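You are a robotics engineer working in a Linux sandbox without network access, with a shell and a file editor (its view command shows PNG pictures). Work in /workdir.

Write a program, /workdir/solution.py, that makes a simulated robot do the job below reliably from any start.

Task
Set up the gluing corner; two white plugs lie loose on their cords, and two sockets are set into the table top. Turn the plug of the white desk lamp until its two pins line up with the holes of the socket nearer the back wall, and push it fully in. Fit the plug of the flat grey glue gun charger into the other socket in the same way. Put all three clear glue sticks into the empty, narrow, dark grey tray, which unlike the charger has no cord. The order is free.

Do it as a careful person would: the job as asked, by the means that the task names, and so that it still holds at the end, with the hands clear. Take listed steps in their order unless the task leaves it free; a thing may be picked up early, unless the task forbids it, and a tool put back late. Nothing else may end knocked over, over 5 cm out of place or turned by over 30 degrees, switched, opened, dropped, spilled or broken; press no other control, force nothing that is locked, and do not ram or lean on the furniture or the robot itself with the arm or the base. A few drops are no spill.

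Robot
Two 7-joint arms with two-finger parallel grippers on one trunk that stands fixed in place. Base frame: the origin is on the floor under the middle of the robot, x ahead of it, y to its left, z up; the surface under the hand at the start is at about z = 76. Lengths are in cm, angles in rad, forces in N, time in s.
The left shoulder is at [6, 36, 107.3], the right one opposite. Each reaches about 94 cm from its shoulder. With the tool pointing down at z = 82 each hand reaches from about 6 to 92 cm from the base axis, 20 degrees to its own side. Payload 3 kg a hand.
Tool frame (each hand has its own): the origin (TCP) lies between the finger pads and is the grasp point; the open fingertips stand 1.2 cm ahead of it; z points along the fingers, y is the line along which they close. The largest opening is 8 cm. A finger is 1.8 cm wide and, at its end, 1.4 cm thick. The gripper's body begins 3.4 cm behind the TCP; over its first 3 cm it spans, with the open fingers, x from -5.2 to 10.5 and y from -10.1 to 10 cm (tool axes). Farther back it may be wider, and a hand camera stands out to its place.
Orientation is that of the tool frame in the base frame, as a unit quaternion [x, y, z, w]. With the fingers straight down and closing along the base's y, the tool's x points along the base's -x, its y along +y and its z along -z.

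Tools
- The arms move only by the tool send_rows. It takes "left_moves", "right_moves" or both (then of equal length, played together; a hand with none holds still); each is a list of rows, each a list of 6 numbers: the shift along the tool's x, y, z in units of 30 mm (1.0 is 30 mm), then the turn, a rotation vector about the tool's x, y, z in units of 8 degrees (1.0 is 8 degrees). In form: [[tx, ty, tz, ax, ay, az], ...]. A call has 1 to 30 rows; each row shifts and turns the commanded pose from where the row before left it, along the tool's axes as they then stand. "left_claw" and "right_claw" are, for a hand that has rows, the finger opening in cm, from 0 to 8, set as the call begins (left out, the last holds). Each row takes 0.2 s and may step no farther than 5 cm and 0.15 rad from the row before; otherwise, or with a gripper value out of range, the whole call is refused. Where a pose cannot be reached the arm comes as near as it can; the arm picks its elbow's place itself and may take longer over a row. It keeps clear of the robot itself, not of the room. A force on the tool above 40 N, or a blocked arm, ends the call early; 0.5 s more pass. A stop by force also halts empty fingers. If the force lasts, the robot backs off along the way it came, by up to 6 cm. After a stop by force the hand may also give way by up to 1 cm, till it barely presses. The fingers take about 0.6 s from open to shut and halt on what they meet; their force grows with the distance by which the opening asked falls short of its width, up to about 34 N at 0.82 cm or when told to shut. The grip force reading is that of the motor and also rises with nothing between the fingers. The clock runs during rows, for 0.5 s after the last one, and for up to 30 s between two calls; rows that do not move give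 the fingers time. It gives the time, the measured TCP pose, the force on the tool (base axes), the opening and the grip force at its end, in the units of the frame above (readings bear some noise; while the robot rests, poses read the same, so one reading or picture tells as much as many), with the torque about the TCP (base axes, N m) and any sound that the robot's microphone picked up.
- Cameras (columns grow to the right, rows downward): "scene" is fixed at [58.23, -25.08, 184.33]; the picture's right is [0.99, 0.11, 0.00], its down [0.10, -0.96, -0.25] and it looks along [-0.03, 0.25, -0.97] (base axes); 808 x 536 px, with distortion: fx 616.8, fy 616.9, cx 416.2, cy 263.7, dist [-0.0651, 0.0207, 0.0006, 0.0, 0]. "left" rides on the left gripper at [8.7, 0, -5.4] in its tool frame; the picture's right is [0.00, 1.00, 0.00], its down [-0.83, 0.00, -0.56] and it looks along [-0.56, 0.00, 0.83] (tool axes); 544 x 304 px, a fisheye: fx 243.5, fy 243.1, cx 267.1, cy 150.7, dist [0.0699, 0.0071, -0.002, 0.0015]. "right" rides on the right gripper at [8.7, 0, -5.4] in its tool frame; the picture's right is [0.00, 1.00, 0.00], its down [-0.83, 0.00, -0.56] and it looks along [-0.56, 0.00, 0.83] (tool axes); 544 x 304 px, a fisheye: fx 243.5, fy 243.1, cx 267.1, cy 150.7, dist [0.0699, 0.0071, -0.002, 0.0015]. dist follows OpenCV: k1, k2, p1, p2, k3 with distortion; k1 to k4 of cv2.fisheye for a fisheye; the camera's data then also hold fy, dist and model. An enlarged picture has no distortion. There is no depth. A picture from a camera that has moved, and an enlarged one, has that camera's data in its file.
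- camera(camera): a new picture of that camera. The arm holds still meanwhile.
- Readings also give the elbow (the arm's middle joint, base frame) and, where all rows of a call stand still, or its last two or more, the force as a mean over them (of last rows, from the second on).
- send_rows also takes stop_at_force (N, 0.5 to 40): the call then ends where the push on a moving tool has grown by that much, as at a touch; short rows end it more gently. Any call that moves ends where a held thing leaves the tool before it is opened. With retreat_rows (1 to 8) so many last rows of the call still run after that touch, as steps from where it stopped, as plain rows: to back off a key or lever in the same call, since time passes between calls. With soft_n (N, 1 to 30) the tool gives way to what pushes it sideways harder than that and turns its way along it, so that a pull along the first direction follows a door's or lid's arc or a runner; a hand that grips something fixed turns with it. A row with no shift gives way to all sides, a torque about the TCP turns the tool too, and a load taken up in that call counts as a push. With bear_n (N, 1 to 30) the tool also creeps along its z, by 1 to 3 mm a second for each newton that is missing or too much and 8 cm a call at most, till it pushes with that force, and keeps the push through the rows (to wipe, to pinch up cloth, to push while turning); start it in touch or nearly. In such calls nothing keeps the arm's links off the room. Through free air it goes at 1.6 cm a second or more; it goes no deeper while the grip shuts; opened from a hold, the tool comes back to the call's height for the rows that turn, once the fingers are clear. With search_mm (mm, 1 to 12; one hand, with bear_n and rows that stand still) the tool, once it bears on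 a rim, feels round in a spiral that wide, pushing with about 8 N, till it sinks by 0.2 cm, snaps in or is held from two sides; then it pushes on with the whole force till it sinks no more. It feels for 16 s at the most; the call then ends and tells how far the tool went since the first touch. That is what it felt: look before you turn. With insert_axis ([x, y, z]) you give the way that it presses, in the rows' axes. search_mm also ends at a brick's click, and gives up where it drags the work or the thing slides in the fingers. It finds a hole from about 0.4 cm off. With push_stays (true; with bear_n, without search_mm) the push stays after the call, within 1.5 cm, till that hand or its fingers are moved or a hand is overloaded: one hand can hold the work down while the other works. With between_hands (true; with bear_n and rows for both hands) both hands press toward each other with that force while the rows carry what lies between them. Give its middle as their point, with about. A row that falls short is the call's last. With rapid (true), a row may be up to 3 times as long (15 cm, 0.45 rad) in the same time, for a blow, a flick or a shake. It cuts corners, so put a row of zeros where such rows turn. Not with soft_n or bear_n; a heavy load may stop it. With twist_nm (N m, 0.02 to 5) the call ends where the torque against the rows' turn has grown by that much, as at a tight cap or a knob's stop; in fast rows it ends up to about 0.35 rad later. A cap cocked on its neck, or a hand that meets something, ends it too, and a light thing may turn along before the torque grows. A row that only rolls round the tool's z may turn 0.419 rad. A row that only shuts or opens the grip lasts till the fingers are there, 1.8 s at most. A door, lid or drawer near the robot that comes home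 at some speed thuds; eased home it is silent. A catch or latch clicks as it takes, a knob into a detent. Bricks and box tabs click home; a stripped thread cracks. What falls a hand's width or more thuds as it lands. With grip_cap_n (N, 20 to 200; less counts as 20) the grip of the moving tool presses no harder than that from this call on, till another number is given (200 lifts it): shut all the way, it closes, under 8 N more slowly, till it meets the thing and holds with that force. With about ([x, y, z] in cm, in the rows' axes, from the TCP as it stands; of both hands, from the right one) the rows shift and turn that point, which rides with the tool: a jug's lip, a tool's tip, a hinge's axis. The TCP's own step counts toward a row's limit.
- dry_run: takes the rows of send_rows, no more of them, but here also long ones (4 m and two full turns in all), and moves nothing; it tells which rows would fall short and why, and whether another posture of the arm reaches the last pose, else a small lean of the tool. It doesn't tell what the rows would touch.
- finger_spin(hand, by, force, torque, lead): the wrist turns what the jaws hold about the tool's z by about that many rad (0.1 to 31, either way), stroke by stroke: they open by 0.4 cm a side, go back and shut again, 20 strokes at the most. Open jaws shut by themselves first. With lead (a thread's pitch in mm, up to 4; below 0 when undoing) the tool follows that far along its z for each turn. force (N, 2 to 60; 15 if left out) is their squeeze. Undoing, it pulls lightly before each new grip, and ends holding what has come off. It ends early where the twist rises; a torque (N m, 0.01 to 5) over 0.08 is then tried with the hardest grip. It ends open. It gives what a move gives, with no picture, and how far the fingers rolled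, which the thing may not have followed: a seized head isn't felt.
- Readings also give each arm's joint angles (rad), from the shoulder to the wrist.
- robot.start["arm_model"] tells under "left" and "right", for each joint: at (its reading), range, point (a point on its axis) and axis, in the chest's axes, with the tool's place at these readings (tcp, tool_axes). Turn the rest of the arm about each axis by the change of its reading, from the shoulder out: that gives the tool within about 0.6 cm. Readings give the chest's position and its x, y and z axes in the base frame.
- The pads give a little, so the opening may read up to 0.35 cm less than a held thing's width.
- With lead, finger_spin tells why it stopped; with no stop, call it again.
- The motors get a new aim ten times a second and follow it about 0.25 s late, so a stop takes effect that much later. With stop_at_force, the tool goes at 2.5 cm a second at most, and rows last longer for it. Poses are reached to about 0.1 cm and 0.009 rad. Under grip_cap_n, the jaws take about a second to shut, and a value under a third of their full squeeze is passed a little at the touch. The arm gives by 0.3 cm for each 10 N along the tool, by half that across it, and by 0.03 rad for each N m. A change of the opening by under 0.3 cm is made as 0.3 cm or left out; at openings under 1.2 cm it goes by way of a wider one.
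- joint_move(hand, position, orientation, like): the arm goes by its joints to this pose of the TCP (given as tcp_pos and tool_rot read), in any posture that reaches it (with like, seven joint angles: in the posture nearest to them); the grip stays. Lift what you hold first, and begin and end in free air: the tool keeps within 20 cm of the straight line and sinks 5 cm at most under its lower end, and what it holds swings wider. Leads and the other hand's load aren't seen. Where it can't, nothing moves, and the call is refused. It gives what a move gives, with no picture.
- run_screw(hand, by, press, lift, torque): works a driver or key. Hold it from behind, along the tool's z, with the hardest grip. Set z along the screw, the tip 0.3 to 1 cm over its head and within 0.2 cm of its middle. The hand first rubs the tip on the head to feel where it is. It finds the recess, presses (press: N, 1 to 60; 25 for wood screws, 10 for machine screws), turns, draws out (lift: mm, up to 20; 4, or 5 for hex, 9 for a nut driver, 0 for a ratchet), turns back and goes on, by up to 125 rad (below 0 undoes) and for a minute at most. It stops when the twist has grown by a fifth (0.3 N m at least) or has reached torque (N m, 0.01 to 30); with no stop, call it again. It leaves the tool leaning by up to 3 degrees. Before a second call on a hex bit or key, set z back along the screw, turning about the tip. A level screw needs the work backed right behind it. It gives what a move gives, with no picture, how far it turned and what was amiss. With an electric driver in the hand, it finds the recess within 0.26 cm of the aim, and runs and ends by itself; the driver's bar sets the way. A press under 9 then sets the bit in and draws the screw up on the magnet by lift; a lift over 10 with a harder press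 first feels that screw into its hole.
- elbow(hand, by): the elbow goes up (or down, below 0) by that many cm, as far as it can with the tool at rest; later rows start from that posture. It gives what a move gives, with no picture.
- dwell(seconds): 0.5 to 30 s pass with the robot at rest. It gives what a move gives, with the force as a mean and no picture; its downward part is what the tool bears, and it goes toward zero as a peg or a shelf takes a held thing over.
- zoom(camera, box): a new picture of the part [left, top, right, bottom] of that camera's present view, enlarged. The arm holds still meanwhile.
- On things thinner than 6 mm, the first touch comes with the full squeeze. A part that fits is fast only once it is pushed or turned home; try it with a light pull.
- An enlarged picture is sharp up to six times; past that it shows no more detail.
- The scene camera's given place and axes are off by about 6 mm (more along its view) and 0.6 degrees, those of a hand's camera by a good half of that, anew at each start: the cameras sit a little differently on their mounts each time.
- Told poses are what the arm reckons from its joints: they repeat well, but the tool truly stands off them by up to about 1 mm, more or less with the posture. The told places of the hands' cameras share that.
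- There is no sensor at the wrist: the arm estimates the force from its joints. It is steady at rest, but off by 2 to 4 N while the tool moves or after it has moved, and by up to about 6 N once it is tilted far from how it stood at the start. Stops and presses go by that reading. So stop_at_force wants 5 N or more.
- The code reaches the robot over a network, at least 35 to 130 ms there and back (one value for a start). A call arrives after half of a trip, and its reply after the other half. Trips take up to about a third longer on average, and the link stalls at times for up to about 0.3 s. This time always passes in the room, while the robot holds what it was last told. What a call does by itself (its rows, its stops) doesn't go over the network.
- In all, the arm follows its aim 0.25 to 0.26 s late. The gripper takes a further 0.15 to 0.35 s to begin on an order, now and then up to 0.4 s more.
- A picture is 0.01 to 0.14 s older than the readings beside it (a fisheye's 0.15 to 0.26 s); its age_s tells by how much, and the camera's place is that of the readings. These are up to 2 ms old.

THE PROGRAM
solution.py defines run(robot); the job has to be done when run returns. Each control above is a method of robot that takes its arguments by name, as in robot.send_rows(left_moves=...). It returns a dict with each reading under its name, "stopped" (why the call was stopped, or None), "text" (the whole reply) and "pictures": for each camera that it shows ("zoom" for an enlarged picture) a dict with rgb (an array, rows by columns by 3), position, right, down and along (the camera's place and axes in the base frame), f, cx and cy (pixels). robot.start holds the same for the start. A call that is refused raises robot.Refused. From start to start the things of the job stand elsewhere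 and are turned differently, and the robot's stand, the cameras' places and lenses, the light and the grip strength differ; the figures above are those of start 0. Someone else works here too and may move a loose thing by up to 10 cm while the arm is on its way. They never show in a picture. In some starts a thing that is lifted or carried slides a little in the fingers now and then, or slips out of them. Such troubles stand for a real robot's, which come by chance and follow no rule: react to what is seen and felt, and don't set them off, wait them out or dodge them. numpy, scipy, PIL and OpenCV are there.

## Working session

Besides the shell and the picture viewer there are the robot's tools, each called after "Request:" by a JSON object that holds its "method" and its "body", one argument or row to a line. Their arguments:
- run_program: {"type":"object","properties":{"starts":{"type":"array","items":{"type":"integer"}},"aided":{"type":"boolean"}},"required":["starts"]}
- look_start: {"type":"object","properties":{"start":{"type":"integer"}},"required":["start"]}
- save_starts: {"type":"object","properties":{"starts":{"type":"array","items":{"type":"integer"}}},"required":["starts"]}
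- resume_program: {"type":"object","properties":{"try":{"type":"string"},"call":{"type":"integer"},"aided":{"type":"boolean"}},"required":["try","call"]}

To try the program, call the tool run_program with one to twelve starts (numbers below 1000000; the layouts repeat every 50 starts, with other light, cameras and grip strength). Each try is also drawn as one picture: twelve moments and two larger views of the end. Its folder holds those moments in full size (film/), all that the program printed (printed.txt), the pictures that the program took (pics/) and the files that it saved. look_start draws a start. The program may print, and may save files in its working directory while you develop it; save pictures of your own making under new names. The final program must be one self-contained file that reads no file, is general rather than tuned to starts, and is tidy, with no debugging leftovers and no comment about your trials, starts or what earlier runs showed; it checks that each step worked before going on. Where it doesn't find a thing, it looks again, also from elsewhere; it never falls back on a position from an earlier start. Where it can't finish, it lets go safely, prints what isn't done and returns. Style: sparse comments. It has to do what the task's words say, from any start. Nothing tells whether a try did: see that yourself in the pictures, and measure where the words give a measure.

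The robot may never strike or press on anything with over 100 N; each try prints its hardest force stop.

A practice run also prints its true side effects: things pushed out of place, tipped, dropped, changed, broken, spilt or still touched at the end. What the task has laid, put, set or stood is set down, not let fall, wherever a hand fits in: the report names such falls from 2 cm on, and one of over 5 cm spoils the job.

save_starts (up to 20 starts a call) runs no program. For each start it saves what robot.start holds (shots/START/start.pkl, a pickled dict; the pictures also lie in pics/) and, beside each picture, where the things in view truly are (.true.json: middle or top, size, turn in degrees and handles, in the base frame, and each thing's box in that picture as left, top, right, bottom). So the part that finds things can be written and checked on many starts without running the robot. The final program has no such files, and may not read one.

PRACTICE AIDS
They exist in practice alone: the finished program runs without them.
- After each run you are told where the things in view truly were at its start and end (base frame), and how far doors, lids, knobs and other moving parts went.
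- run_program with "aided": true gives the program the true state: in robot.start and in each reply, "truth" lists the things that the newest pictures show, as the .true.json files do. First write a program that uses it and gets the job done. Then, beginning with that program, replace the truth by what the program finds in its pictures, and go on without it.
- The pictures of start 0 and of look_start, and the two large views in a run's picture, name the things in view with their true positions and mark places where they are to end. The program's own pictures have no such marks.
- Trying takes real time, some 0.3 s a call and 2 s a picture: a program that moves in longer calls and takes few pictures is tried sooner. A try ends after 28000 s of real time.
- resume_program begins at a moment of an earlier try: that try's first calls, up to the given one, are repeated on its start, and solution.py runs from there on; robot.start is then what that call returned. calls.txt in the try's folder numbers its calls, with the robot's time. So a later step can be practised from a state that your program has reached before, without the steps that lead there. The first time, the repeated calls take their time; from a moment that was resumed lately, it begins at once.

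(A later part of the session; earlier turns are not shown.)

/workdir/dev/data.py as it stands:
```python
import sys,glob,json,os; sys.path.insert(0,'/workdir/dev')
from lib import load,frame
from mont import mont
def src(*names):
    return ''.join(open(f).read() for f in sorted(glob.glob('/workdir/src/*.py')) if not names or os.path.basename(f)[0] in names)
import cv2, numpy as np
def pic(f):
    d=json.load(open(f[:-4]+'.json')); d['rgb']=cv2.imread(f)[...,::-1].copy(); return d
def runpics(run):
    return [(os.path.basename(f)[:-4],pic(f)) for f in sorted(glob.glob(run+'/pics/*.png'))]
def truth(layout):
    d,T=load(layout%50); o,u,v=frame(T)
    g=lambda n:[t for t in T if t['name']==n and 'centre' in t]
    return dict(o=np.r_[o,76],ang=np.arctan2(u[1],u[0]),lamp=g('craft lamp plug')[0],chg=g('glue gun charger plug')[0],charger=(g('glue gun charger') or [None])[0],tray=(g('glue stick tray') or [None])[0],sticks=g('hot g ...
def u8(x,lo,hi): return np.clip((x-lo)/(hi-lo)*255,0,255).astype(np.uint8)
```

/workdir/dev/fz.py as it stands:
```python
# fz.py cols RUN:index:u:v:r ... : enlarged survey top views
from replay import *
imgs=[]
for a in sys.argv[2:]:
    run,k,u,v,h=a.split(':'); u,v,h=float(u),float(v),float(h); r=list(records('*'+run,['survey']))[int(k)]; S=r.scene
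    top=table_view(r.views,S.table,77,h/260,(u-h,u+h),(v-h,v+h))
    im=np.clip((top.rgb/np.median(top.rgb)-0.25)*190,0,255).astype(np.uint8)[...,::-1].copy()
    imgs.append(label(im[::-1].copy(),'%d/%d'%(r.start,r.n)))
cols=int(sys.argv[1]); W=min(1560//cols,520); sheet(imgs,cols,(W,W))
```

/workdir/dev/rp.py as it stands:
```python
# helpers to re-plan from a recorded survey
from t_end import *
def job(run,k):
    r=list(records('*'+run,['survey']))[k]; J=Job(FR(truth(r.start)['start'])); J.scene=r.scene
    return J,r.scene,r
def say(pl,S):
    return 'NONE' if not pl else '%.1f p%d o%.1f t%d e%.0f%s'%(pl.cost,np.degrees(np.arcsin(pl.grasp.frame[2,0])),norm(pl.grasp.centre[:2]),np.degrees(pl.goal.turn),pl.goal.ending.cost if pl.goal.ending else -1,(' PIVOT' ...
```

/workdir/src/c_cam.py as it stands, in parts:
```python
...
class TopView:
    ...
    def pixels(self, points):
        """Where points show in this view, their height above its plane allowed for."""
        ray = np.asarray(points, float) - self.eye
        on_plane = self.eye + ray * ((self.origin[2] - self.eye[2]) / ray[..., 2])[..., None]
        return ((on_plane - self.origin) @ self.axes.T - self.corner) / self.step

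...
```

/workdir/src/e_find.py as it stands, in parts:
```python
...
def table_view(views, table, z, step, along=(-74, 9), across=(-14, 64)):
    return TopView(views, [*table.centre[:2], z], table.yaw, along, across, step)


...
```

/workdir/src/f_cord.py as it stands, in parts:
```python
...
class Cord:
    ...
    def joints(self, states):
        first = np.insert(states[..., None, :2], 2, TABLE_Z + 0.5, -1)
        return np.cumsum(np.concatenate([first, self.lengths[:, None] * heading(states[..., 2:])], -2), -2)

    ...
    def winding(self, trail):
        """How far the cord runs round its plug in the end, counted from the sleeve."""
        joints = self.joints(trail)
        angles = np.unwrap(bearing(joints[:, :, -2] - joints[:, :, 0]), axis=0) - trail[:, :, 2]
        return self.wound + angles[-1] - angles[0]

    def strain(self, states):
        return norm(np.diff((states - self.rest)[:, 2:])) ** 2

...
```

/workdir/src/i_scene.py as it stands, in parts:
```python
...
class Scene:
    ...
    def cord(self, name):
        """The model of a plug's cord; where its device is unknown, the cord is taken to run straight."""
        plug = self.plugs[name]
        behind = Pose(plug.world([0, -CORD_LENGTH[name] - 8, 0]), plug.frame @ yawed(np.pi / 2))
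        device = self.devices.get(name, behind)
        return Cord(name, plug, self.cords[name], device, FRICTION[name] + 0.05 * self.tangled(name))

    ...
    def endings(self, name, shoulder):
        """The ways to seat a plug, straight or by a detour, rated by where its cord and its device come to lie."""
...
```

View /workdir/dev/a.png

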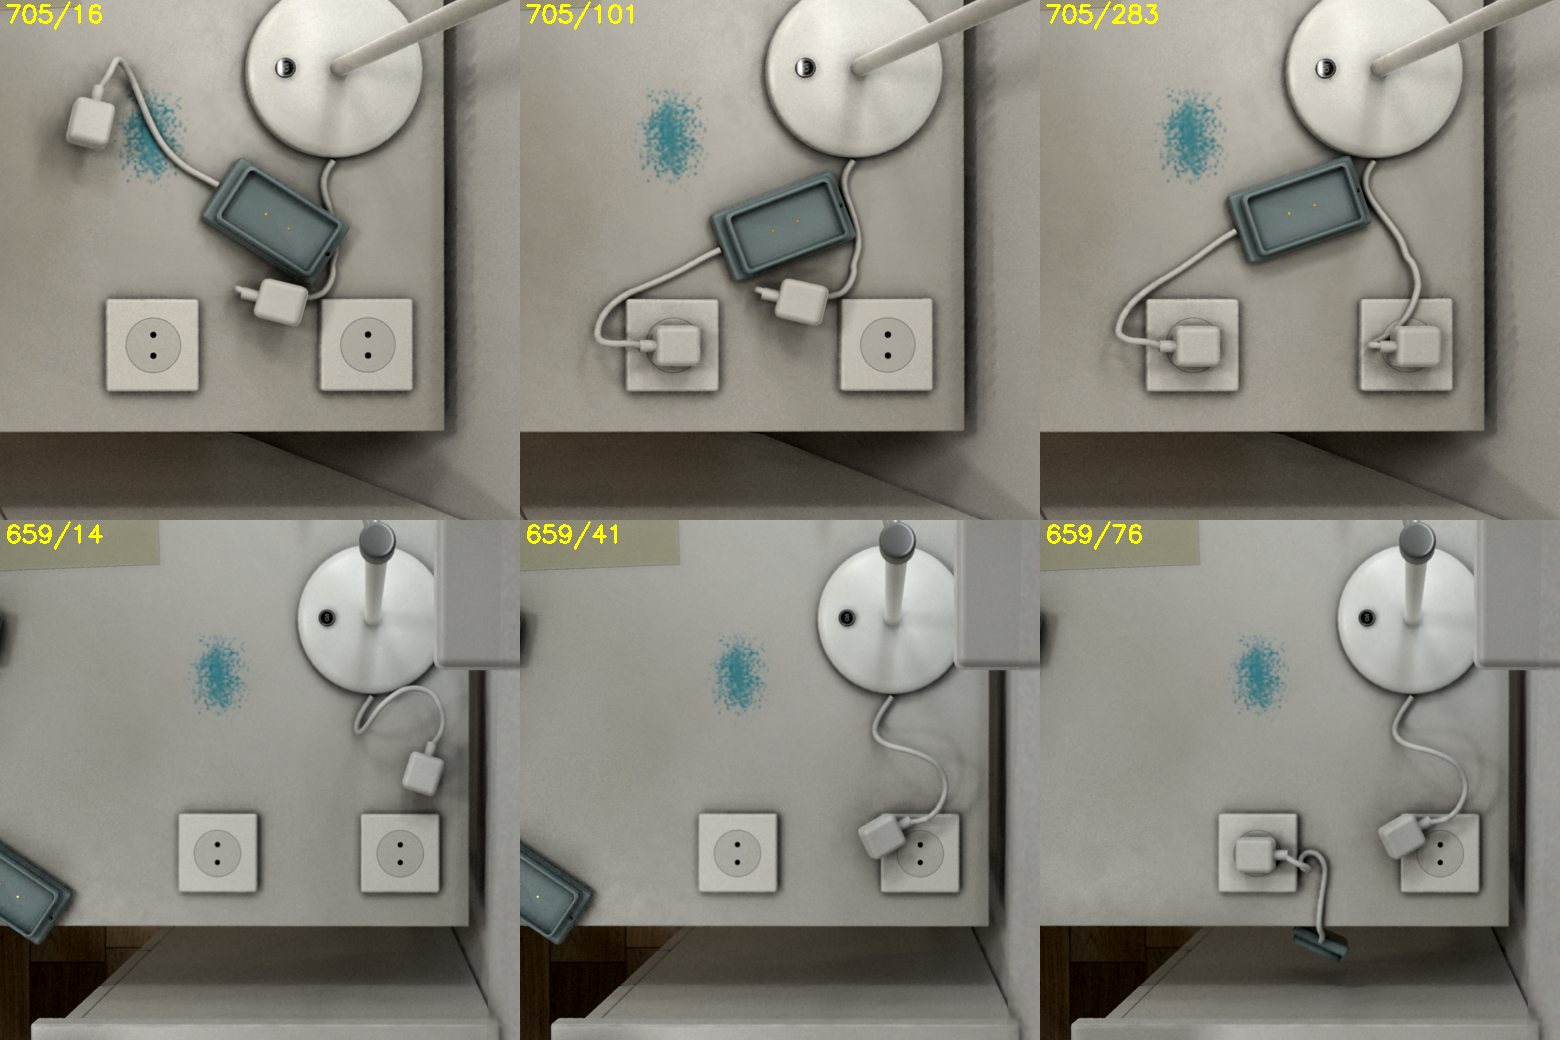

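```bash
cd /workdir/dev; python3 fz.py 1 075_start659:0:-42:8:26; cp a.png b.png; cd ..; ls runs/075_start659/pics | grep png | tr '\n' ' '; ls runs/075_start659/film; cat dev/mn.py; cat src/f_cord.py | sed -n 1,144p
```

```text
000_left.png 000_right.png 000_scene.png 001_scene.png 002_zoom.png 004_zoom.png 005_zoom.png 006_zoom.png 007_right.png 011_scene.png 012_zoom.png 013_zoom.png 014_zoom.png 015_zoom.png 019_zoom.png 024_zoom.png 027_zoom.png 029_zoom.png 030_zoom.png 033_zoom.png 045_scene.png 046_zoom.png 047_zoom.png 048_zoom.png 049_zoom.png 052_zoom.png 057_zoom.png 059_zoom.png 065_zoom.png 066_zoom.png 068_zoom.png 081_zoom.png 087_scene.png 088_zoom.png 089_zoom.png 090_zoom.png 091_zoom.png 095_zoom.png 098_zoom.png 102_zoom.png 105_zoom.png 108_zoom.png 109_zoom.png 111_zoom.png 126_zoom.png 132_scene.png 133_zoom.png 134_zoom.png 135_zoom.png 136_zoom.png 137_zoom.png 00_0s.png
01_11s.png
02_40s.png
03_56s.png
04_71s.png
05_99s.png
06_118s.png
07_141s.png
08_169s.png
09_198s.png
10_221s.png
11_236s.png
# mn.py RUN cols n,n,n [aspect]: montage of the pictures with these numbers
import sys,glob,cv2,numpy as np
d=glob.glob('/workdir/runs/'+sys.argv[1]+'*')[-1]; F=[sorted(glob.glob('%s/pics/%03d_*.png'%(d,int(n))))[0] for n in sys.argv[3].split(',')]
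c=int(sys.argv[2]); W=min(1560//c,520); H=int(W*float(sys.argv[4] if len(sys.argv)>4 else 0.62)); I=[]
for f in F:
    im=cv2.imread(f); s=min(W/im.shape[1],H/im.shape[0]); im=cv2.resize(im,None,fx=s,fy=s,interpolation=cv2.INTER_AREA)[:H,:W]; o=np.zeros((H,W,3),np.uint8); o[:im.shape[0],:im.shape[1]]=np.clip(im*(150/np.median(im)),0,255); cv2.putText(o,f.split('/')[-1][:-4],(4,16),0,0.55,(0,255,255),2); I.append(o)
I+=[I[0]*0]*(-len(I)%c); cv2.imwrite('/workdir/dev/a.png',np.vstack([np.hstack(I[i:i+c]) for i in range(0,len(I),c)]))
# ---------------------------------------------------------------- cords

CORD_LENGTH = {"lamp": 21.5, "charger": 19.5}
CORD_STEP, CORD_Z = 0.5, TABLE_Z + 1
CORD_TURNS = 32
OUTLET = {"lamp": np.array([0.5, 8.0, 0.6]), "charger": np.array([5.9, 0, -0.4])}
FRICTION = {"plug": 0.01, "lamp": 0.6, "charger": 0.03}
FOLD, OPEN_FOLD = np.array([[[0, -5, 0], [0, -1, 0]], [[0.6, -4.2, 0], [1.8, -3, 0]]])


def cord_maps(top):
    """For each direction, how much each place looks like a white cord running that way."""
    reach = int(0.9 / top.step)
    y, x = np.mgrid[-reach:reach + 1, -reach:reach + 1] * top.step
    maps = []
    for angle in np.arange(CORD_TURNS // 2) * 2 * np.pi / CORD_TURNS:
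        along, across = x * np.cos(angle) + y * np.sin(angle), y * np.cos(angle) - x * np.sin(angle)
        bands = [np.exp(-0.5 * ((across - at) / width) ** 2 - 0.5 * (along / 0.25) ** 2)
                 for at, width in ((0, 0.12), (-0.42, 0.08), (0.42, 0.08))]
        middle, left, right = (cv2.filter2D(top.grey, -1, band / band.sum()) for band in bands)
        maps.append(np.minimum(middle - left, middle - right))
    white = np.clip((0.13 + np.median(top.blue) - top.blurred(0.15, top.blue)) / 0.06, 0, 1)
    maps = np.maximum(maps, 0)
    return white * np.tanh(maps / 0.08) * (maps / (maps.max(0) + 0.005)) ** 2


def trace_cord(top, maps, covered, starts, ways, length):
    """The likeliest paths of a cord from one of these points on, step by step; covered places count as neutral."""
    px, turn = top.pixels(np.atleast_2d(starts)), bearing(np.atleast_2d(ways)) - top.angle
    gain, steps = np.zeros(len(px)), []
    bends = np.array([-0.9, -0.6, -0.4, -0.2, 0, 0.2, 0.4, 0.6, 0.9, np.pi])
    cost = np.minimum(1.2 * bends ** 2 + 0.2 * np.abs(bends), 3.0)
    size = np.array(top.grey.shape[::-1])
    for _ in range(int(length / CORD_STEP)):
        parent = np.repeat(np.arange(len(px)), len(bends))
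        turn = (turn[:, None] + bends).ravel()
        px = px[parent] + heading(turn)[:, :2] * CORD_STEP / top.step
        column, row = np.clip(np.rint(px).astype(int), 0, size - 1).T
        k = np.rint(turn / (2 * np.pi) * CORD_TURNS).astype(int) % CORD_TURNS
        look = maps[k % len(maps), row, column]
        look = np.where(covered[row, column], np.maximum(look, 0.35), look)
        gain = (gain[:, None] - cost).ravel() + 2 * (np.minimum(look, 0.6) - 0.6)
        order = np.argsort(-gain)
        cell = (np.rint(px[order] * top.step / 0.25) @ [1, 1000] * CORD_TURNS + k[order]).astype(int)
        keep = order[np.sort(np.unique(cell, return_index=True)[1])[:6000]]
        px, turn, gain = px[keep], turn[keep], gain[keep]
        steps.append((top.world(px), turn + top.angle, gain, parent[keep]))
    return steps


def cord_to(steps, end, least, most):
    """The traced path of about this length that best ends at a point, if that is known, with its score."""
    options = []
    for n, (points, _, gain, _) in enumerate(steps):
        length = (n + 1) * CORD_STEP
        value = gain - 0.6 * max(least - length, 0) - 3 * max(length - most, 0)
        if end is not None:
            value -= 4 * np.maximum(norm((points - end)[:, :2]) - 0.8, 0)
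        options.append((value.max(), n, value.argmax()))
    score, n, k = max(options)
    path = []
    for points, _, _, parent in steps[n::-1]:
        path.append(points[k])
        k = parent[k]
    return score, np.array(path[::-1])


class Cord:
    """A plug, its cord and its device as a level chain whose joints spring back to their present bends.

    A state is the plug's place and the bearings of the links. Length that is not seen lies folded under the plug."""

    LINKS, HELD = 11, 30.0

    def __init__(self, name, plug, path, device, friction):
        points = np.concatenate([[plug.world(SLEEVE_END)], path[:-1], [device.world(OUTLET[name])]])[:, :2]
        flat = Pose(plug.centre, yawed(plug.yaw))
        if len(path) and len(path) * CORD_STEP < CORD_LENGTH[name] - 5:
            points = np.insert(points, 1, flat.world(FOLD)[:, :2], 0)
        spans = norm(points - plug.centre[:2])
        free = points[np.flatnonzero(spans < 2.6).max(initial=0):]
        self.wound = np.unwrap(np.r_[0, bearing(free - plug.centre[:2]) - bearing(-plug.frame[:, 1])])[-1]
        self.folded = spans.min() < 2
        if self.folded and name == "lamp":
            self.wound = wrap(self.wound)
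            points = np.concatenate([points[:1], flat.world(OPEN_FOLD * [np.sign(self.wound), 1, 1])[:, :2], free[1:]])
        along = np.r_[0, np.cumsum(norm(np.diff(points, axis=0)))]
        points = np.stack([np.interp(np.linspace(0, along[-1], self.LINKS + 1), along, x) for x in points.T], 1)
        links = np.diff(np.concatenate([[plug.centre[:2]], points, [device.centre[:2]]]), axis=0)
        self.lengths, self.rest = norm(links), np.r_[plug.centre[:2], np.unwrap(bearing(links))][None]
        self.friction = friction
        ends = self.ends(self.rest)
        for growth in [max((CORD_LENGTH[name] - 1.5) / along[-1], 1) ** 0.125] * 8:
            self.lengths[1:-1] *= growth
            self.rest = self.settle(self.rest, ends, [self.HELD] * 2)

    def joints(self, states):
        first = np.insert(states[..., None, :2], 2, TABLE_Z + 0.5, -1)
        return np.cumsum(np.concatenate([first, self.lengths[:, None] * heading(states[..., 2:])], -2), -2)

    def ends(self, states):
        return np.concatenate([self.joints(states)[:, [0, -1], :2], states[:, [2, -1], None]], 2)

    def winding(self, trail):
        """How far the cord runs round its plug in the end, counted from the sleeve."""
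        joints = self.joints(trail)
        angles = np.unwrap(bearing(joints[:, :, -2] - joints[:, :, 0]), axis=0) - trail[:, :, 2]
        return self.wound + angles[-1] - angles[0]

    def strain(self, states):
        return norm(np.diff((states - self.rest)[:, 2:])) ** 2

    def settle(self, states, ends, frictions):
        """Lets the chain spring back as far as friction at its ends allows."""
        size, scale = states.shape[1], np.array([[1, 1, 1.5], [1, 1, 3.5]])
        bend = np.diff(np.eye(size)[2:], axis=0)
        spring, damping = bend.T @ bend, np.diag(0.3 * (np.arange(size) > 1))
        J = np.zeros((len(states), 2, 3, size))
        J[:, :, [0, 1], [0, 1]] = J[:, 0, 2, 2] = J[:, 1, 2, -1] = 1
        for _ in range(6):
            error = (ends - self.ends(states)) * scale
            weight = np.sqrt(np.minimum(frictions / (norm(error) + 0.05), 10))[..., None]
            J[:, 1, :2, 2:] = inv(self.lengths[:, None] * heading(states[:, 2:] + np.pi / 2)[..., :2])
            A = (J * (scale * weight)[..., None]).reshape(-1, 6, size)
            pull = turned(inv(A), (error * weight).reshape(-1, 6)) - (states - self.rest) @ spring
            states = states + np.linalg.solve(inv(A) @ A + spring + damping, pull[..., None])[..., 0]
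        return states

    def carry(self, *legs):
        """The states that the chain goes through while the plug is shifted and turned, leg by leg."""
        trail = [np.repeat(self.rest, len(legs[0]), 0)]
        plug = self.ends(trail[0])[:, 0]
        for move in np.repeat(legs, 20, 0) / 20:
            plug = plug + move
            ends = np.stack([plug, self.ends(trail[-1])[:, 1]], 1)
            trail.append(self.settle(trail[-1], ends, [self.HELD, self.friction]))
        return np.array(trail)

    def relax(self, states, *frictions):
        for _ in range(10):
            states = self.settle(states, self.ends(states), frictions)
        return states
```

View /workdir/dev/b.png

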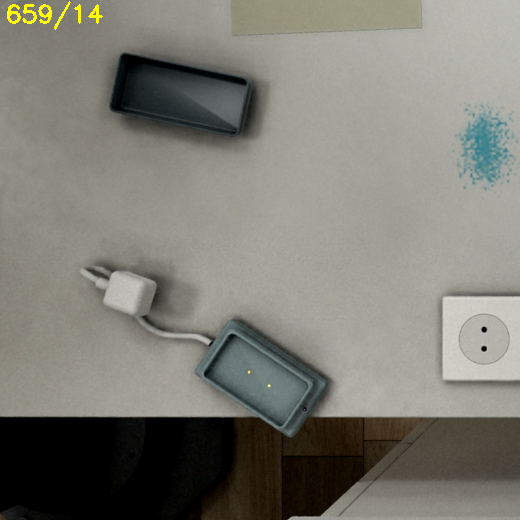

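```bash
cd /workdir; python3 dev/mn.py 075_start659 4 52,57,59,65,66,68,81 1; sed -n '/^\[41 /,/^\[67 /p' runs/075_start659/log.txt | cut -c1-170 | grep -v "lamps\|boxes"; cd dev; cat > t24.py <<'EOF'
from rp import *
J,S,r=job(sys.argv[1],int(sys.argv[2])); name='charger'
E=S.endings(name,J.rig.arms[0].chain.shoulder); cord,trails,costs=DEBUG
w=int(np.argmin([c.min() for c in costs])); k=costs[w].argmin()
top=table_view(r.views,S.table,77,0.1,(-70,10),(-16,40)); im=np.clip((top.rgb/np.median(top.rgb)-0.25)*190,0,255).astype(np.uint8)[...,::-1].copy()
jt=cord.joints(trails[w][:,k])
for i in range(0,41,5):
    c=(255-6*i,0,6*i); p=top.pixels(jt[i]).astype(np.int32); cv2.polylines(im,[p],False,c,1); cv2.circle(im,tuple(p[0].tolist()),6,c,2); cv2.line(im,tuple(p[-2].tolist()),tuple((2*p[-1]-p[-2]).tolist()),c,4)
print(cord.wound,cord.folded,len(S.cords[name]),cord.winding(trails[w])[k],cord.strain(trails[w][-1])[k],[c.min().round(1) for c in costs]); cv2.imwrite('b.png',im[::-1])
EOF
python3 t24.py 075_start659 1
```

```text
[41 71s] plugs (((-54.00 5.00) 0.95 -176.00 -0.70 21.50 17.50) ((-4.00 2.00) 0.91 1.50 -138.10 20.50 19.00))
[41 71s]       TRUTH craft lamp plug err [0.19 -0.16 0.83] z 78.20 yaw err 0.55 tilt 20.33 true 21
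[41 71s]       TRUTH glue gun charger plug err [-0.12 0.31 0.04] z 78.10 yaw err -1.20 tilt 6.72 true 12
[41 71s] STEP charger
[41 71s] ending -162 131.05 31.77 [-32.00 21.65] [-1.00 0.00 0.00]
[41 71s] ending 198 99.56 23.25 [-47.21 16.00] [2.00 0.00 0.00]
[41 71s] plan right 1.07 grasp [0.00 0.00 0.70] 18.00 skew 0.00 goal [-19.50 0.00 1.20] turn 198.36
[41 71s] travel right [50.05 -6.55 86.78] 0.36
[43 94s] plug seen [0.18 -0.45 -0.05] 0.55 14.01
[43 94s]       TRUTH glue gun charger plug err [0.09 -0.27 0.01] z 78.10 yaw err -0.77 tilt 14.01 true 12
[43 94s] plan right 0.76 grasp [0.00 0.00 0.70] 18.00 skew 0.00 goal [-19.50 0.00 1.20] turn 197.39
[46 101s] gap 3.60
[47 101s] held [-0.17 0.00 0.72] was [-0.21 0.01 0.71] [1.12 0.86 0.64] 0.48
[47 101s]       TRUTH glue gun charger plug err [0.15 -0.12 0.00] z 78.10 yaw err -0.96 tilt 13.13 true 12
[48 104s] gap 3.60
[49 104s] held [-0.22 0.01 0.75] was [-0.17 0.00 0.72] [-2.04 2.53 -0.89] 0.45
[49 104s]       TRUTH glue gun charger plug err [0.09 -0.15 -0.02] z 80.50 yaw err -0.20 tilt 10.58 true 12
[49 104s] carry cost 0.00 0.50 turn 197.23
[49 104s] seat tilt 0.00 via [-47.21 16.00] [2.00 0.00 0.00]
[53 119s] socket seen [-0.17 -0.06 0.00] -0.65 0.59
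[53 119s]       TRUTH socket err [-0.08 -0.19 1.10] z 75.80
[53 119s] gap 3.60
[54 119s] held [-0.23 -0.01 0.75] was [-0.22 0.01 0.75] [0.88 -0.82 0.99] 0.48
[54 119s]       TRUTH glue gun charger plug err [0.01 -0.12 0.01] z 82.20 yaw err 0.04 tilt 1.27 true 2
[55 121s] gap 3.60
[56 121s] held [-0.23 -0.03 0.83] was [-0.23 -0.01 0.75] [-0.10 -2.21 0.49] 0.42
[56 121s]       TRUTH glue gun charger plug err [0.01 -0.17 -0.12] z 80.70 yaw err -0.70 tilt 2.57 true 1
[59 126s] touch 0.83 [-2.62 2.63 6.55]
[60 128s] push 79.52 [0.79 1.01 4.87] False
[61 129s] push 79.42 [-2.07 -0.62 10.93] False
[62 130s] push 79.31 [-2.55 0.13 16.61] False
[63 132s]    text: heard: snap
[63 132s] push 78.86 [-3.32 -0.46 17.23] True
[64 133s] push 78.84 [-5.42 -0.68 21.66] True
[65 134s] push 78.83 [-3.12 -0.85 28.38] True
[66 136s] eased 78.83 [5.79 1.59 5.01]
[66 136s] gap 3.60
[67 136s] held [-0.20 0.01 0.74] was [-0.23 -0.03 0.83] [0.41 2.43 -0.10] 0.46Traceback (most recent call last):
  File "/workdir/dev/t24.py", line 3, in <module>
    E=S.endings(name,J.rig.arms[0].chain.shoulder); cord,trails,costs=DEBUG
                                                                      ^^^^^
NameError: name 'DEBUG' is not defined
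```

View /workdir/dev/a.png

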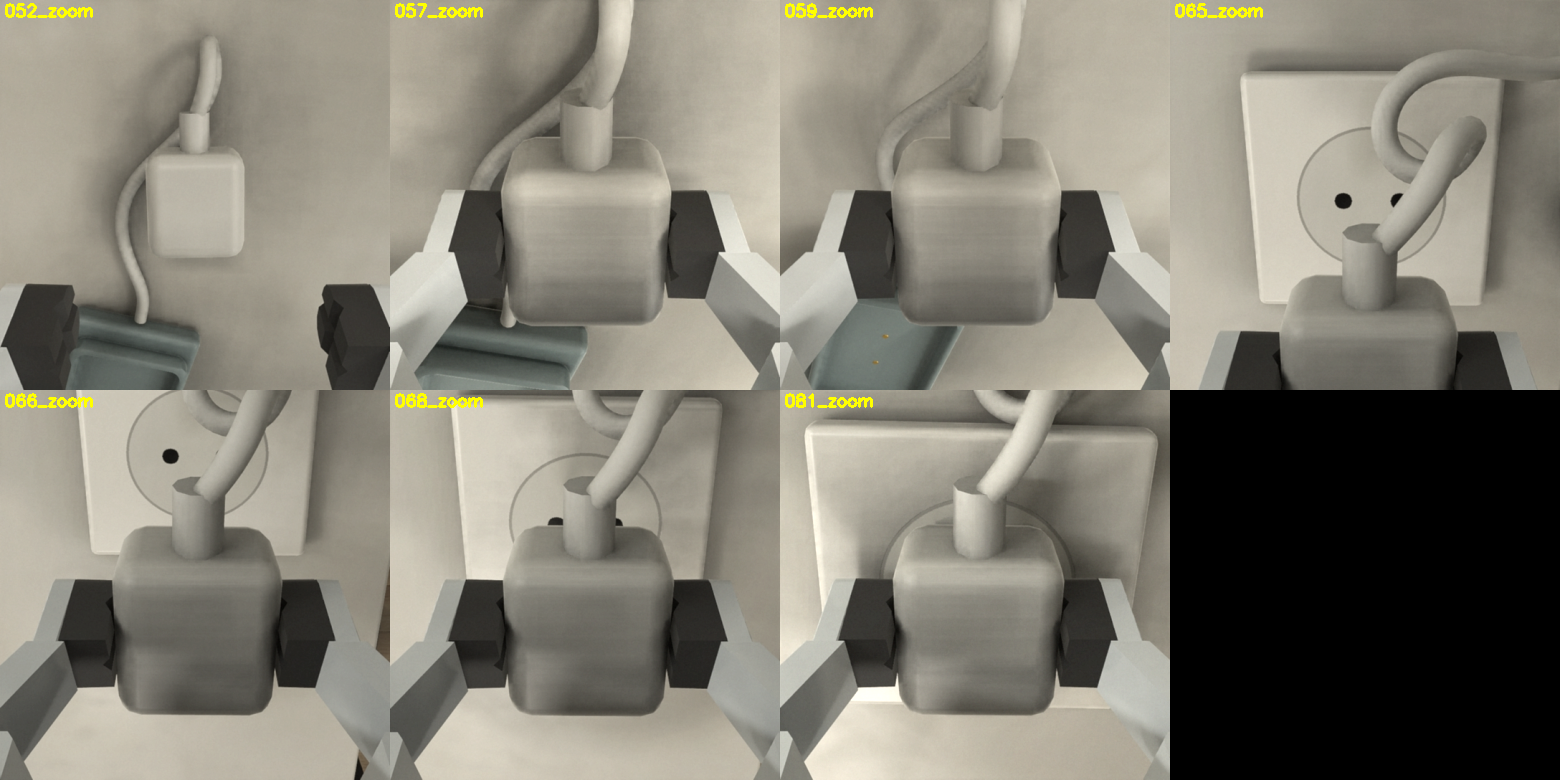

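View /workdir/dev/b.png

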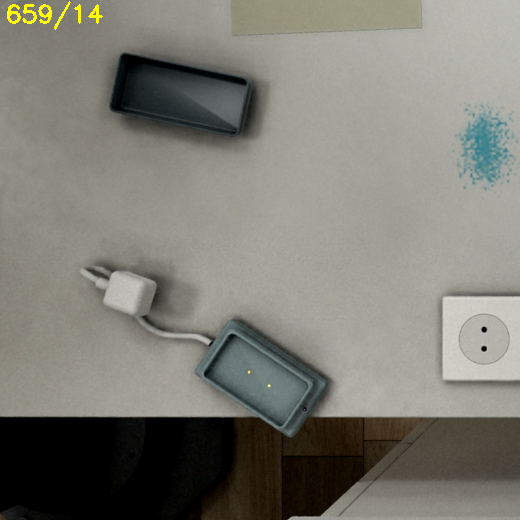

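```bash
cd /workdir; sed -n 185,317p src/h_plan.py; sed -n 1,26p src/i_scene.py; cat dev/t9.py; grep -n "def src" -A6 dev/data.py; cat dev/t_end.py | head -30
```

```text
def standing_cost(arm, blocks, centres, frames, gap):
    costs = stretch_cost(arm.chain.spare_reach(centres, frames))
    costs[frames[:, 2, 2] > -np.cos(MOST_LEAN)] = np.inf
    near = costs < BLOCKED
    if near.any():
        costs[near] += hand_cost(blocks, centres[near], frames[near], gap)
    return costs


def lean_costs(arm, blocks, points, facing):
    """The tool's frames for all leans, facing one way, and the cost of each at each of some close points."""
    frames = tool_frame(np.full(len(LEANS), bearing(facing)), LEANS)
    room = hand_cost(blocks, np.tile(points.mean(0), (len(LEANS), 1)), frames, PLUG.release)
    return frames, 1.5 * LEANS ** 2 + room + stretch_cost(arm.chain.spare_reach(points[:, None], frames))


def placings(arm, blocks, handling, grasps, starts, goals):
    """For each grasp, held at its start, and each goal: the cost of being there and the tool's waypoint."""
    centres, frames, costs, turns, facings = gathered(goals, "centre", "frame", "cost", "turn", "facing")
    grasp_centres, grasp_frames = gathered(grasps, "centre", "frame")
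    centres, frames = centres + turned(frames, grasp_centres[:, None]), frames @ grasp_frames[:, None]
    places = waypoint(centres, frames)
    places[..., 5] = starts[:, 5:] + turns + wrap(places[..., 5] - starts[:, 5:] - turns)
    wrist = arm.joints[6] + wrist_change(arm.chain, arm.point, starts)
    middle = (arm.chain.low[6] + arm.chain.high[6]) / 2
    wrist = (middle + wrap(wrist - middle))[:, None] + wrist_change(arm.chain, starts[:, None], places)
    facing = dot(frames[..., 0], facings) >= 0.5 * norm(facings)
    costs = np.where(facing & (arm.chain.overturn(wrist) < 0.7), costs, np.inf)
    for k, goal in enumerate(goals):
        if goal.facing.any():
            costs[:, k] += lean_costs(arm, blocks, goal.ending.seat.world(grasp_centres), goal.facing)[1].min(1)
    open_ = costs < BLOCKED
    costs[open_] += standing_cost(arm, blocks, centres[open_] + 0.4 * UP, frames[open_], handling.release)
    return costs, places


def pairings(arm, blocks, handling, thing, goals, skew=0.0, container=()):
    """The grasps that can be taken, with their waypoints, and their costs and waypoints at each goal."""
    centres, frames, costs = gathered(handling.grasps, "centre", "frame", "score")
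    centres, frames = thing.world(centres), yawed(skew) @ thing.frame @ frames
    costs += standing_cost(arm, [*blocks, *container], centres, frames, handling.opening)
    costs += 0.2 * max(-arm.side * thing.centre[1] - 0.2 * thing.centre[0], 0)
    open_ = np.flatnonzero(costs < BLOCKED)
    if not len(open_):
        return [], np.zeros((0, 6)), np.zeros((0, len(goals))), None
    grasps, picks = [handling.grasps[k] for k in open_], waypoint(centres[open_], frames[open_])
    there, places = placings(arm, blocks, handling, grasps, picks, goals)
    return grasps, picks, costs[open_, None] + there, places


Plan = collections.namedtuple("Plan", "cost arm handling grasp skew goal")


def plan_move(arms, blocks, handling, thing, goals, skews=(0.0,), limit=BLOCKED, container=()):
    """The best plan for moving a thing, or None.

    Fingers that close at a skew turn the thing square. The container's blocks count only at the grasp."""
    best = Plan(limit, None, None, None, None, None)
    for skew, arm in itertools.product(skews, arms):
        grasps, picks, costs, places = pairings(arm, blocks, handling, thing, goals, skew, container)
        costs = costs + 20 * skew ** 2 + (skew != 0)
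        order = np.argsort(costs, axis=None)
        for first in range(0, min(240, len(order)), 40):
            g, k = np.unravel_index(order[first:first + 40], costs.shape)
            hopeful = costs[g, k] + 0.5 < best.cost
            if not hopeful.any():
                break
            g, k = g[hopeful], k[hopeful]
            used, which = np.unique(g, return_inverse=True)
            coming, joints, _ = plan_travel(arm, blocks, picks[used], handling.opening)
            total = costs[g, k] + coming[which]
            open_ = total < best.cost
            if not open_.any():
                continue
            g, k = g[open_], k[open_]
            load = handling.load(*gathered([grasps[i] for i in g], "centre", "frame"))
            total = total[open_] + routes(arm.chain, joints[which[open_]], picks[g], places[g, k], handling.lifts,
                                          blocks, handling.release, load, gathered(goals, "via")[0][k])[0]
            i = total.argmin()
            if total[i] < best.cost:
                best = Plan(total[i], arm, handling, grasps[g[i]], skew, goals[k[i]])
    return best if best.arm else None


def plan_carry(arm, blocks, handling, grasp, goals):
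    """The best goal for a thing that is held, and the path of the tool there."""
    (costs,), (ends,) = placings(arm, blocks, handling, [grasp], arm.point[None], goals)
    k = np.argsort(costs)[:32]
    k = k[costs[k] < BLOCKED]
    if not len(k):
        return None, None
    load = np.repeat(handling.load(grasp.centre[None], grasp.frame[None]), len(k), 0)
    ways, _, paths = routes(arm.chain, np.tile(arm.joints, (len(k), 1)), np.tile(arm.point, (len(k), 1)),
                            ends[k], handling.lifts, blocks, handling.release, load, gathered(goals, "via")[0][k])
    best = (costs[k] + ways).argmin()
    if costs[k[best]] + ways[best] > 20: dump("carry", joints=arm.joints, name=arm.name, tool=arm.pose, path=paths[best], load=load[0], blocks=[(b.pose, b.half, b.rounding) for b in blocks])  # dbg
    note("carry cost", costs[k[best]], ways[best], "turn", np.degrees(paths[best, -1, 5] - paths[best, 0, 5]))  # dbg
    return (goals[k[best]], paths[best]) if costs[k[best]] + ways[best] < BLOCKED else (None, None)


def raise_elbow(arm, blocks, target):
    """Raises the elbow if the arm then gets to a nearby pose about as freely."""
    path = [arm.point, arm.point, near_turn(waypoint(target.centre, target.frame), arm.point)]
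    postures = np.array([arm.joints, arm.chain.elbow_raised(arm.joints)])
    (kept, raised), _ = play(arm.chain, postures, np.array([path, path]), blocks, arm.gap)
    note("elbow", postures, kept, raised)  # dbg
    if raised < kept + 0.7:
        arm.rig.call("elbow", hand=arm.name, by=20)


def plan_press(arm, blocks, top):
    """The tool's pose with its shut fingertips on a plug's top, and the place of their lowest edge in its frame."""
    azimuths, leans, insets = (part.ravel() for part in np.meshgrid(
        np.arange(24) * np.pi / 12, np.radians(np.arange(-18, 49, 6)), (0, 0.5, 1.0, 1.4)))
    frames, tips = tool_frame(azimuths, leans), np.stack([-0.8 * np.sign(leans), 0 * leans, 0 * leans + 1.2], -1)
    centres = top + insets[:, None] * unit((arm.chain.shoulder - top) * [1, 1, 0]) - turned(frames, tips)
    costs = leans ** 2 + 4 * insets + standing_cost(arm, blocks, centres - 0.5 * UP, frames, 0.0)
    k = np.argsort(costs)[:60]
    costs = costs[k] + plan_travel(arm, blocks, waypoint(centres[k], frames[k]), 0.0)[0]
    best = k[costs.argmin()]
    return (Pose(centres[best], frames[best]), tips[best]) if costs.min() < BLOCKED else (None, None)


def plan_travel(arm, blocks, targets, gap):
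    """Costs, end postures and paths of the empty hand going to each of these waypoints."""
    near = norm((targets[:, :3] - arm.pose.centre)[:, :2]).min() < 6
    heights = (TABLE_Z + 9, TRANSIT_Z) if near else (TRANSIT_Z, TRANSIT_Z + 9)
    return routes(arm.chain, np.tile(arm.joints, (len(targets), 1)), np.tile(arm.point, (len(targets), 1)),
                  targets, heights, blocks, gap)


# ---------------------------------------------------------------- the scene

PLUGS = ("lamp", "charger")
OTHER = dict(zip(PLUGS, PLUGS[::-1]))
CABINET_Z = TABLE_Z + 12


class Survey(list):
    """Pictures from one camera, to which a closer one is added where they show a place badly."""

    def __init__(self, camera, views):
        super().__init__(views)
        self.camera = camera

    def showing(self, point, radius, detail=0.1):
        def margin(view):
            px = view.project(point)
            return min(np.minimum(px, view.size - px).min() * view.pixel(point), radius)
        view = max(self, key=lambda view: margin(view) - 20 * view.pixel(point))
        if margin(view) < min(radius, margin(self[0]) - 1) or view.pixel(point) > detail:
            if margin(self[0]) > 0 and self.camera:
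                view = self.camera.zoom(point, radius)
                self.append(view)
        return view


# t9.py l|c layouts: plan from the survey before the step
from t8 import *
from rp import FR,say
def prep(i,name):
    d=latest()[i]; log=open(d+'/log.txt').read()
    n=int(re.search(r'\[(\d+) \d+s\] STEP '+name,log)[1]); S=[s for k,s in scenes(d) if k<=n][-1]
    J=Job(FR(truth(i)['start'])); J.scene=S; return J,S
def one(a):
    i,name=a; J,S=prep(i,name); En=S.endings(name,J.rig.arms[0].chain.shoulder); C,tr,c=Scene.endings.__globals__['DEBUG']
    pl=J.plan_plug(S.blocks(name+' plug'),name,En,righted(S.plugs[name]))
    return '%2d f%d w%4d min %.0f '%(i,C.folded,np.degrees(C.wound),np.min(c))+' '.join('%d=%.0f'%(np.degrees(e.turn),e.cost) for e in sorted(En,key=lambda e:e.cost)[:4])+' %s | '%En[0].via[3:]+say(pl,S)
if __name__=='__main__':
    from multiprocessing import Pool
    for s in Pool(2).map(one,[(i,{'l':'lamp','c':'charger'}[sys.argv[1]]) for i in eval(sys.argv[2])]): print(s)
4:def src(*names):
5-    return ''.join(open(f).read() for f in sorted(glob.glob('/workdir/src/*.py')) if not names or os.path.basename(f)[0] in names)
6-import cv2, numpy as np
7-def pic(f):
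8-    d=json.load(open(f[:-4]+'.json')); d['rgb']=cv2.imread(f)[...,::-1].copy(); return d
9-def runpics(run):
10-    return [(os.path.basename(f)[:-4],pic(f)) for f in sorted(glob.glob(run+'/pics/*.png'))]
from replay import *
class FR:
    def __init__(s,d): s.start=d
def setup(i):
    T=truth(i); J=Job(FR(T['start'])); table=Pose(T['o']+[0,0,.9],yawed(T['ang'])); S=J.scene=Scene(table)
    V=Survey(None,[View(T['start']['pictures']['scene'])])
    P=[Pose(np.r_[T[k]['centre'][:2],79.05],yawed(np.radians(T[k]['yaw'])),0.9) for k in ('lamp','chg')]
    S.plugs=dict(zip(PLUGS,P)); S.plugs_in=lambda v:P
    S.read_lamp(V)
    if 'lamp' not in S.devices and i!=48: S.devices['lamp']=Pose(table.world([-3,25,-.9]),table.frame@yawed(np.pi))
    if T['charger']:
        c=Pose(T['charger']['centre'],yawed(np.radians(T['charger']['yaw']))); S.devices['charger']=c
    else: S.read_boxes(V)
    if T['tray']: S.tray=Pose(T['tray']['centre'],yawed(np.radians(T['tray']['yaw'])))
    S.read_plugs(V)
    for n,p in zip(PLUGS,P):
        if S.plugs.get(n) is not p: S.plugs[n]=p; S.cords[n]=np.zeros((0,3))
    return J,S,V
def one(i):
    J,S,V=setup(i); top=table_view(V,S.table,77.5,0.15,(-60,10),(-18,32))
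    im=np.clip((top.rgb/np.median(top.rgb)-0.3)*220,0,255).astype(np.uint8)[...,::-1].copy()
    P=lambda pts:np.rint(top.pixels(pts)).astype(np.int32); out=[]
    for n,col in zip(PLUGS,((0,0,255),(255,0,0))):
        t=time.time(); En=S.endings(n,J.rig.arms[0].chain.shoulder); C,tr,c=Scene.endings.__globals__['DEBUG']; tr=np.stack(tr,1); c=np.array(c); w,k=np.unravel_index(c.argmin(),c.shape)
        j=C.joints(tr[:,w,k]); cv2.polylines(im,[P(j[-1])],False,col,2); cv2.polylines(im,[P(j[0])],False,(0,200,255),1)
        if n=='charger':
            cv2.polylines(im,[P(j[:,-1])],False,(0,160,0),2); f=Pose(j[-1,-1],yawed(tr[-1,w,k,-1]))
            cv2.polylines(im,[P(f.world(CHARGER_HALF*[[1,1,0],[1,-1,0],[-1,-1,0],[-1,1,0]]))],True,col,1)
        if k: cv2.polylines(im,[P(j[:,0])],False,(255,0,255),1)
        out.append('%s %.1f: '%(n[0],c.min())+' '.join('%d%s=%.0f'%(np.degrees(e.turn),'' if np.isnan(e.via[0]) else 'v%d'%e.via[2],e.cost) for e in sorted(En,key=lambda e:e.cost)[:4]))
```

```bash
cd /workdir; sed -n 60,148p src/h_plan.py; sed -n 26,128p src/i_scene.py; cd dev; cat t8.py | head -30
```

```text
def both_ways(turn):
    turn = wrap(turn)
    return turn, turn - 2 * np.pi * np.where(turn < 0, -1, 1)


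def wrist_change(chain, starts, ends):
    """Roughly how far the last joint turns between two waypoints."""
    swing = bearing(ends[..., :3] - chain.shoulder) - bearing(starts[..., :3] - chain.shoulder)
    return wrap(swing) - (ends[..., 5] - starts[..., 5])


def routes(chain, joints, starts, goals, heights, blocks, gap, load=None, vias=DIRECT):
    """The best way from each start to its goal: up, across and down. Returns costs, postures, paths.

    An empty hand may turn either way round; a loaded one turns as its goal says. A via holds a place to pass,
    how far the turn there is ahead of half the whole turn, and extra heights at the start and there."""
    options, extra = [], []
    turns = goals[:, 5] - starts[:, 5]
    turns = both_ways(turns) if load is None else [turns]
    for turn, (rank, height), inward in itertools.product(turns, enumerate(heights), (0, 1)):
        end = goals.copy()
        end[:, 5] = starts[:, 5] + turn
        up, over = starts.copy(), end.copy()
        up[:, 2] = np.maximum(starts[:, 2], height + vias[..., 3])
        over[:, 2] = np.maximum(end[:, 2], height)
        via = (up + over) / 2
        if inward:
            out = via[:, :2] - chain.shoulder[:2]
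            reach = np.clip(norm(out) - 6, 45, 62 if load is None else 90)
            via[:, :2] = chain.shoulder[:2] + unit(out) * reach[:, None]
            via[:, 5] = over[:, 5] if load is None else via[:, 5]
        via[:, :2] = np.where(np.isnan(vias[..., :2]), via[:, :2], vias[..., :2])
        via[:, 2] = np.maximum(via[:, 2], height + vias[..., 4])
        via[:, 5] += vias[..., 2]
        options.append(np.stack([starts, up, via, over, end], 1))
        extra.append(np.full(len(starts), 0.3 * rank + 0.3 * inward))
    paths, costs = np.concatenate(options), np.concatenate(extra)
    owner = np.tile(np.arange(len(starts)), len(options))
    ends = joints[owner]
    likely = chain.overturn(ends[:, 6] + wrist_change(chain, paths[:, 0], paths[:, -1])) < 1.0
    costs[~likely] = np.inf
    if likely.any():
        played, ends[likely] = play(chain, ends[likely], paths[likely], blocks, gap,
                                    None if load is None else load[owner[likely]])
        costs[likely] += played
    best = costs.reshape(len(options), -1).argmin(0) * len(starts) + np.arange(len(starts))
    return costs[best], ends[best], paths[best]


class Goal(Pose):
    """A place for a thing and the turn that leads there.

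    A plug's goal belongs to an ending and, if the plug is pivoted there, has the way the tool's x must face."""

    def __init__(self, pose, cost, turn, ending=None, facing=(0, 0, 0), via=DIRECT):
        super().__init__(pose.centre, pose.frame)
        self.cost, self.turn, self.ending, self.facing = cost, turn, ending, np.array(facing, float)
        self.via = ending.via if ending else via


def goals_at(thing, pose, cost=0.0):
    turns = both_ways(pose.yaw - thing.yaw)
    return [Goal(pose, cost + 0.1 * turn ** 2, turn) for turn in turns]


def gathered(things, *names):
    return [np.array([getattr(thing, name) for thing in things], float) for name in names]


class Handling:
    """How a kind of thing is held: grasps in its own frame, finger openings, covering spheres, carrying heights."""

    def __init__(self, grasps, opening, release, spheres, lifts):
        self.grasps, self.opening, self.release = grasps, opening, release
        self.spheres, self.lifts = np.array(spheres, float), lifts

    def load(self, centres, frames):
        """The covering spheres in the tool frames of these grasps."""
        balls = (self.spheres[:, :3] - centres[:, None]) @ frames
        return np.concatenate([balls, np.broadcast_to(self.spheres[:, 3:], (*balls.shape[:2], 1))], -1)


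def tip_depth(pitch):
    """How far the fingertips reach below the TCP when the tool leans."""
    return 1.2 * np.cos(pitch) + 0.9 * abs(np.sin(pitch))


def pinches(axes, pitches, offsets, offset_cost, height):

def flat_gap(pose, half, points):
    """Level distance of points from a thing's footprint."""
    return box_distance(((points - pose.centre) @ yawed(pose.yaw))[..., :2], half[:2])


Ending = collections.namedtuple("Ending", "seat cost start turn via")


def apart(thing, others):
    return all(norm((thing.centre - other.centre)[:2]) > 2.5 for other in others)


def lead(name, device, view):
    """Where a cord is seen to leave its device, and which way."""
    outlet = device.world(OUTLET[name])
    return view.at_height(outlet, CORD_Z), outlet - device.centre


def snag(seat, lines):
    """The cost of cords that run close by a seated plug or under it, the more the farther forward."""
    x, y, _ = np.moveaxis(seat.local(lines), -1, 0)
    forward = np.minimum(y, 5 - y) + 2.3 - 4 * np.maximum(np.abs(x) - PLUG_HALF[0], 0)
    return 20 * np.clip(1 - flat_gap(seat, PLUG_HALF, lines).min(1) / 2, 0, 1) ** 2 + 3 * forward.max(1, initial=0)


def best_of(things, least):
    return max((thing for thing in things if thing.score > least), key=lambda thing: thing.score, default=None)


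class Scene:
    """What is known of the table: its frame lies at the far socket, x toward the wall."""

    def __init__(self, table):
        self.place(table)
        self.tray = None
        self.devices, self.plugs, self.cords, self.sticks = {}, {}, {}, []
        self.homes, self.mirages, self.jams, self.bumps = {}, [], [], []
        self.unlit, self.told_apart = None, False

    def place(self, table):
        self.table = table
        self.sockets = {"lamp": table, "charger": Pose(table.world([-SOCKET_SPACING, 0, 0]), table.frame)}

    def seated(self, name):
        return name in self.homes and self.plugs.get(name) is self.homes[name]

    def moved(self, name, plug):
        """Notes where a hand left a plug; the light charger follows its cord and has to be found anew."""
        self.plugs[name] = self.homes.get(name, plug)
        if name == "charger":
            self.devices.pop(name, None)

    def area(self):
        """Points spread over the part of the table where the work lies."""
        u, v = np.meshgrid(np.arange(-76, 9, 2.0), np.arange(-12, 63, 2.0))
        return self.table.world(np.stack([u, v, 0 * u], -1)[(u < -24) | (v < 35)])

    def on_table(self, points, margin):
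        u, v, _ = np.moveaxis(self.table.local(points), -1, 0)
        return (u > -72 - margin) & (u < 7.5 + margin) & (v > -8 - margin) & ((u < -22) | (v < 35))

    def outlet(self, name):
        return self.devices[name].world(OUTLET[name]) if name in self.devices else None

    def charger_gap(self, points):
        return flat_gap(self.devices["charger"], CHARGER_HALF, points).min() if "charger" in self.devices else np.inf

    def cord_gap(self, name, points, stages=1):
        """Level distance of points from a cord and its plug, taken at so many stages of the way to the socket."""
        if name not in self.plugs:
            return np.full(points.shape[:-1], np.inf)
        way = np.linspace(self.plugs[name].centre, self.sockets[name].centre, stages)
        return cKDTree(np.concatenate([way, self.cords[name]])[:, :2]).query(points[..., :2])[0]

    def tangled(self, name):
        return self.cord_gap(OTHER[name], np.array([self.plugs[name].centre, *self.cords[name]])).min() < 1

    def blocks(self, *without):
        table = self.table
        blocks = [Block(table, (8.5, -100, -5), (30, 100, 100)),
                  Block(table, (-37, -100, -50), (10, -14.5, 12)),
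                  Block(table, (-9, -50, 0), (9, -19, 40)),
                  Block(table, (-16, 37, -1), (8, 75, 13)),
                  Block(table, (-59.4, 59, -1), (-53.7, 72, 12.2)),
                  Block(table, (-58.4, 55.6, 6.5), (-54.7, 60, 12.2), 1.5)]
        blocks += [Block(socket, (-4.2, -4.2, -1), (4.2, 4.2, 0)) for socket in self.sockets.values()]
        blocks += [Block(Pose(bump, np.eye(3)), (-0.3, -0.3, -6), (0.3, 0.3, 0.3)) for bump in self.bumps]
        if "lamp" in self.devices:
            lamp = self.devices["lamp"]
            blocks += [Block(lamp, (-8, -8, 0), (8, 8, 3.0), 8), Block(lamp, (-1.6, -1.6, 0), (1.6, 1.6, 42), 1.6),
                       Block(lamp, (-3, -32, 33), (12, 3, 45))]
        if "charger" in self.devices and "charger" not in without:
            blocks.append(Block(self.devices["charger"], -CHARGER_HALF, CHARGER_HALF + [0, 0, 0.3]))
        if self.tray and "tray" not in without:
            blocks.append(Block(self.tray, -TRAY_HALF, TRAY_HALF))
        return blocks + [Block(plug, (-1.8, -2.8, -3), PLUG_HALF, 0.5) for name, plug in self.plugs.items()
                         if name + " plug" not in without]

    def floor(self, points):
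        """The height of what a plug would stand on at these places."""
        plates = np.min([flat_gap(socket, PLATE_HALF, points) for socket in self.sockets.values()], 0)
        return np.where(plates < 0, PLATE_Z, TABLE_Z)
from replay import *
import pickle,glob
def scenes(run):
    R=[]
    with open(run+'/dump.pkl','rb') as f:
        try:
            while True: R.append(pickle.load(f))
        except EOFError: pass
    return [(r[1],mk(r[3][1]['scene'])) for r in R if r[0]=='survey']
def mk(x):
    t,v=x
    if t=='pose': return Pose(*v)
    if t=='view': return None
    if t=='scene':
        o=Scene(mk(v['table'])); vars(o).update({k:mk(w) for k,w in v.items()})
        for n,h in o.homes.items(): o.plugs[n]=h
        return o
    if t=='dict': return {k:mk(w) for k,w in v.items()}
    if t=='list': return [mk(w) for w in v]
    return v
def latest():
    L={}
    for d in sorted(glob.glob('/workdir/runs/*_start*')):
        if int(d.split('/')[-1][:3])>=48 and os.path.exists(d+'/dump.pkl') and 'table ' in open(d+'/log.txt').read(300): L[int(d.split('start')[1])%50]=d
    return L
if __name__=='__main__':
  for i,d in sorted(latest().items()):
    S=scenes(d)[0][1]; s='%2d'%i
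    for n in PLUGS:
        if n not in S.plugs or S.outlet(n) is None: s+=' | none'; continue
```

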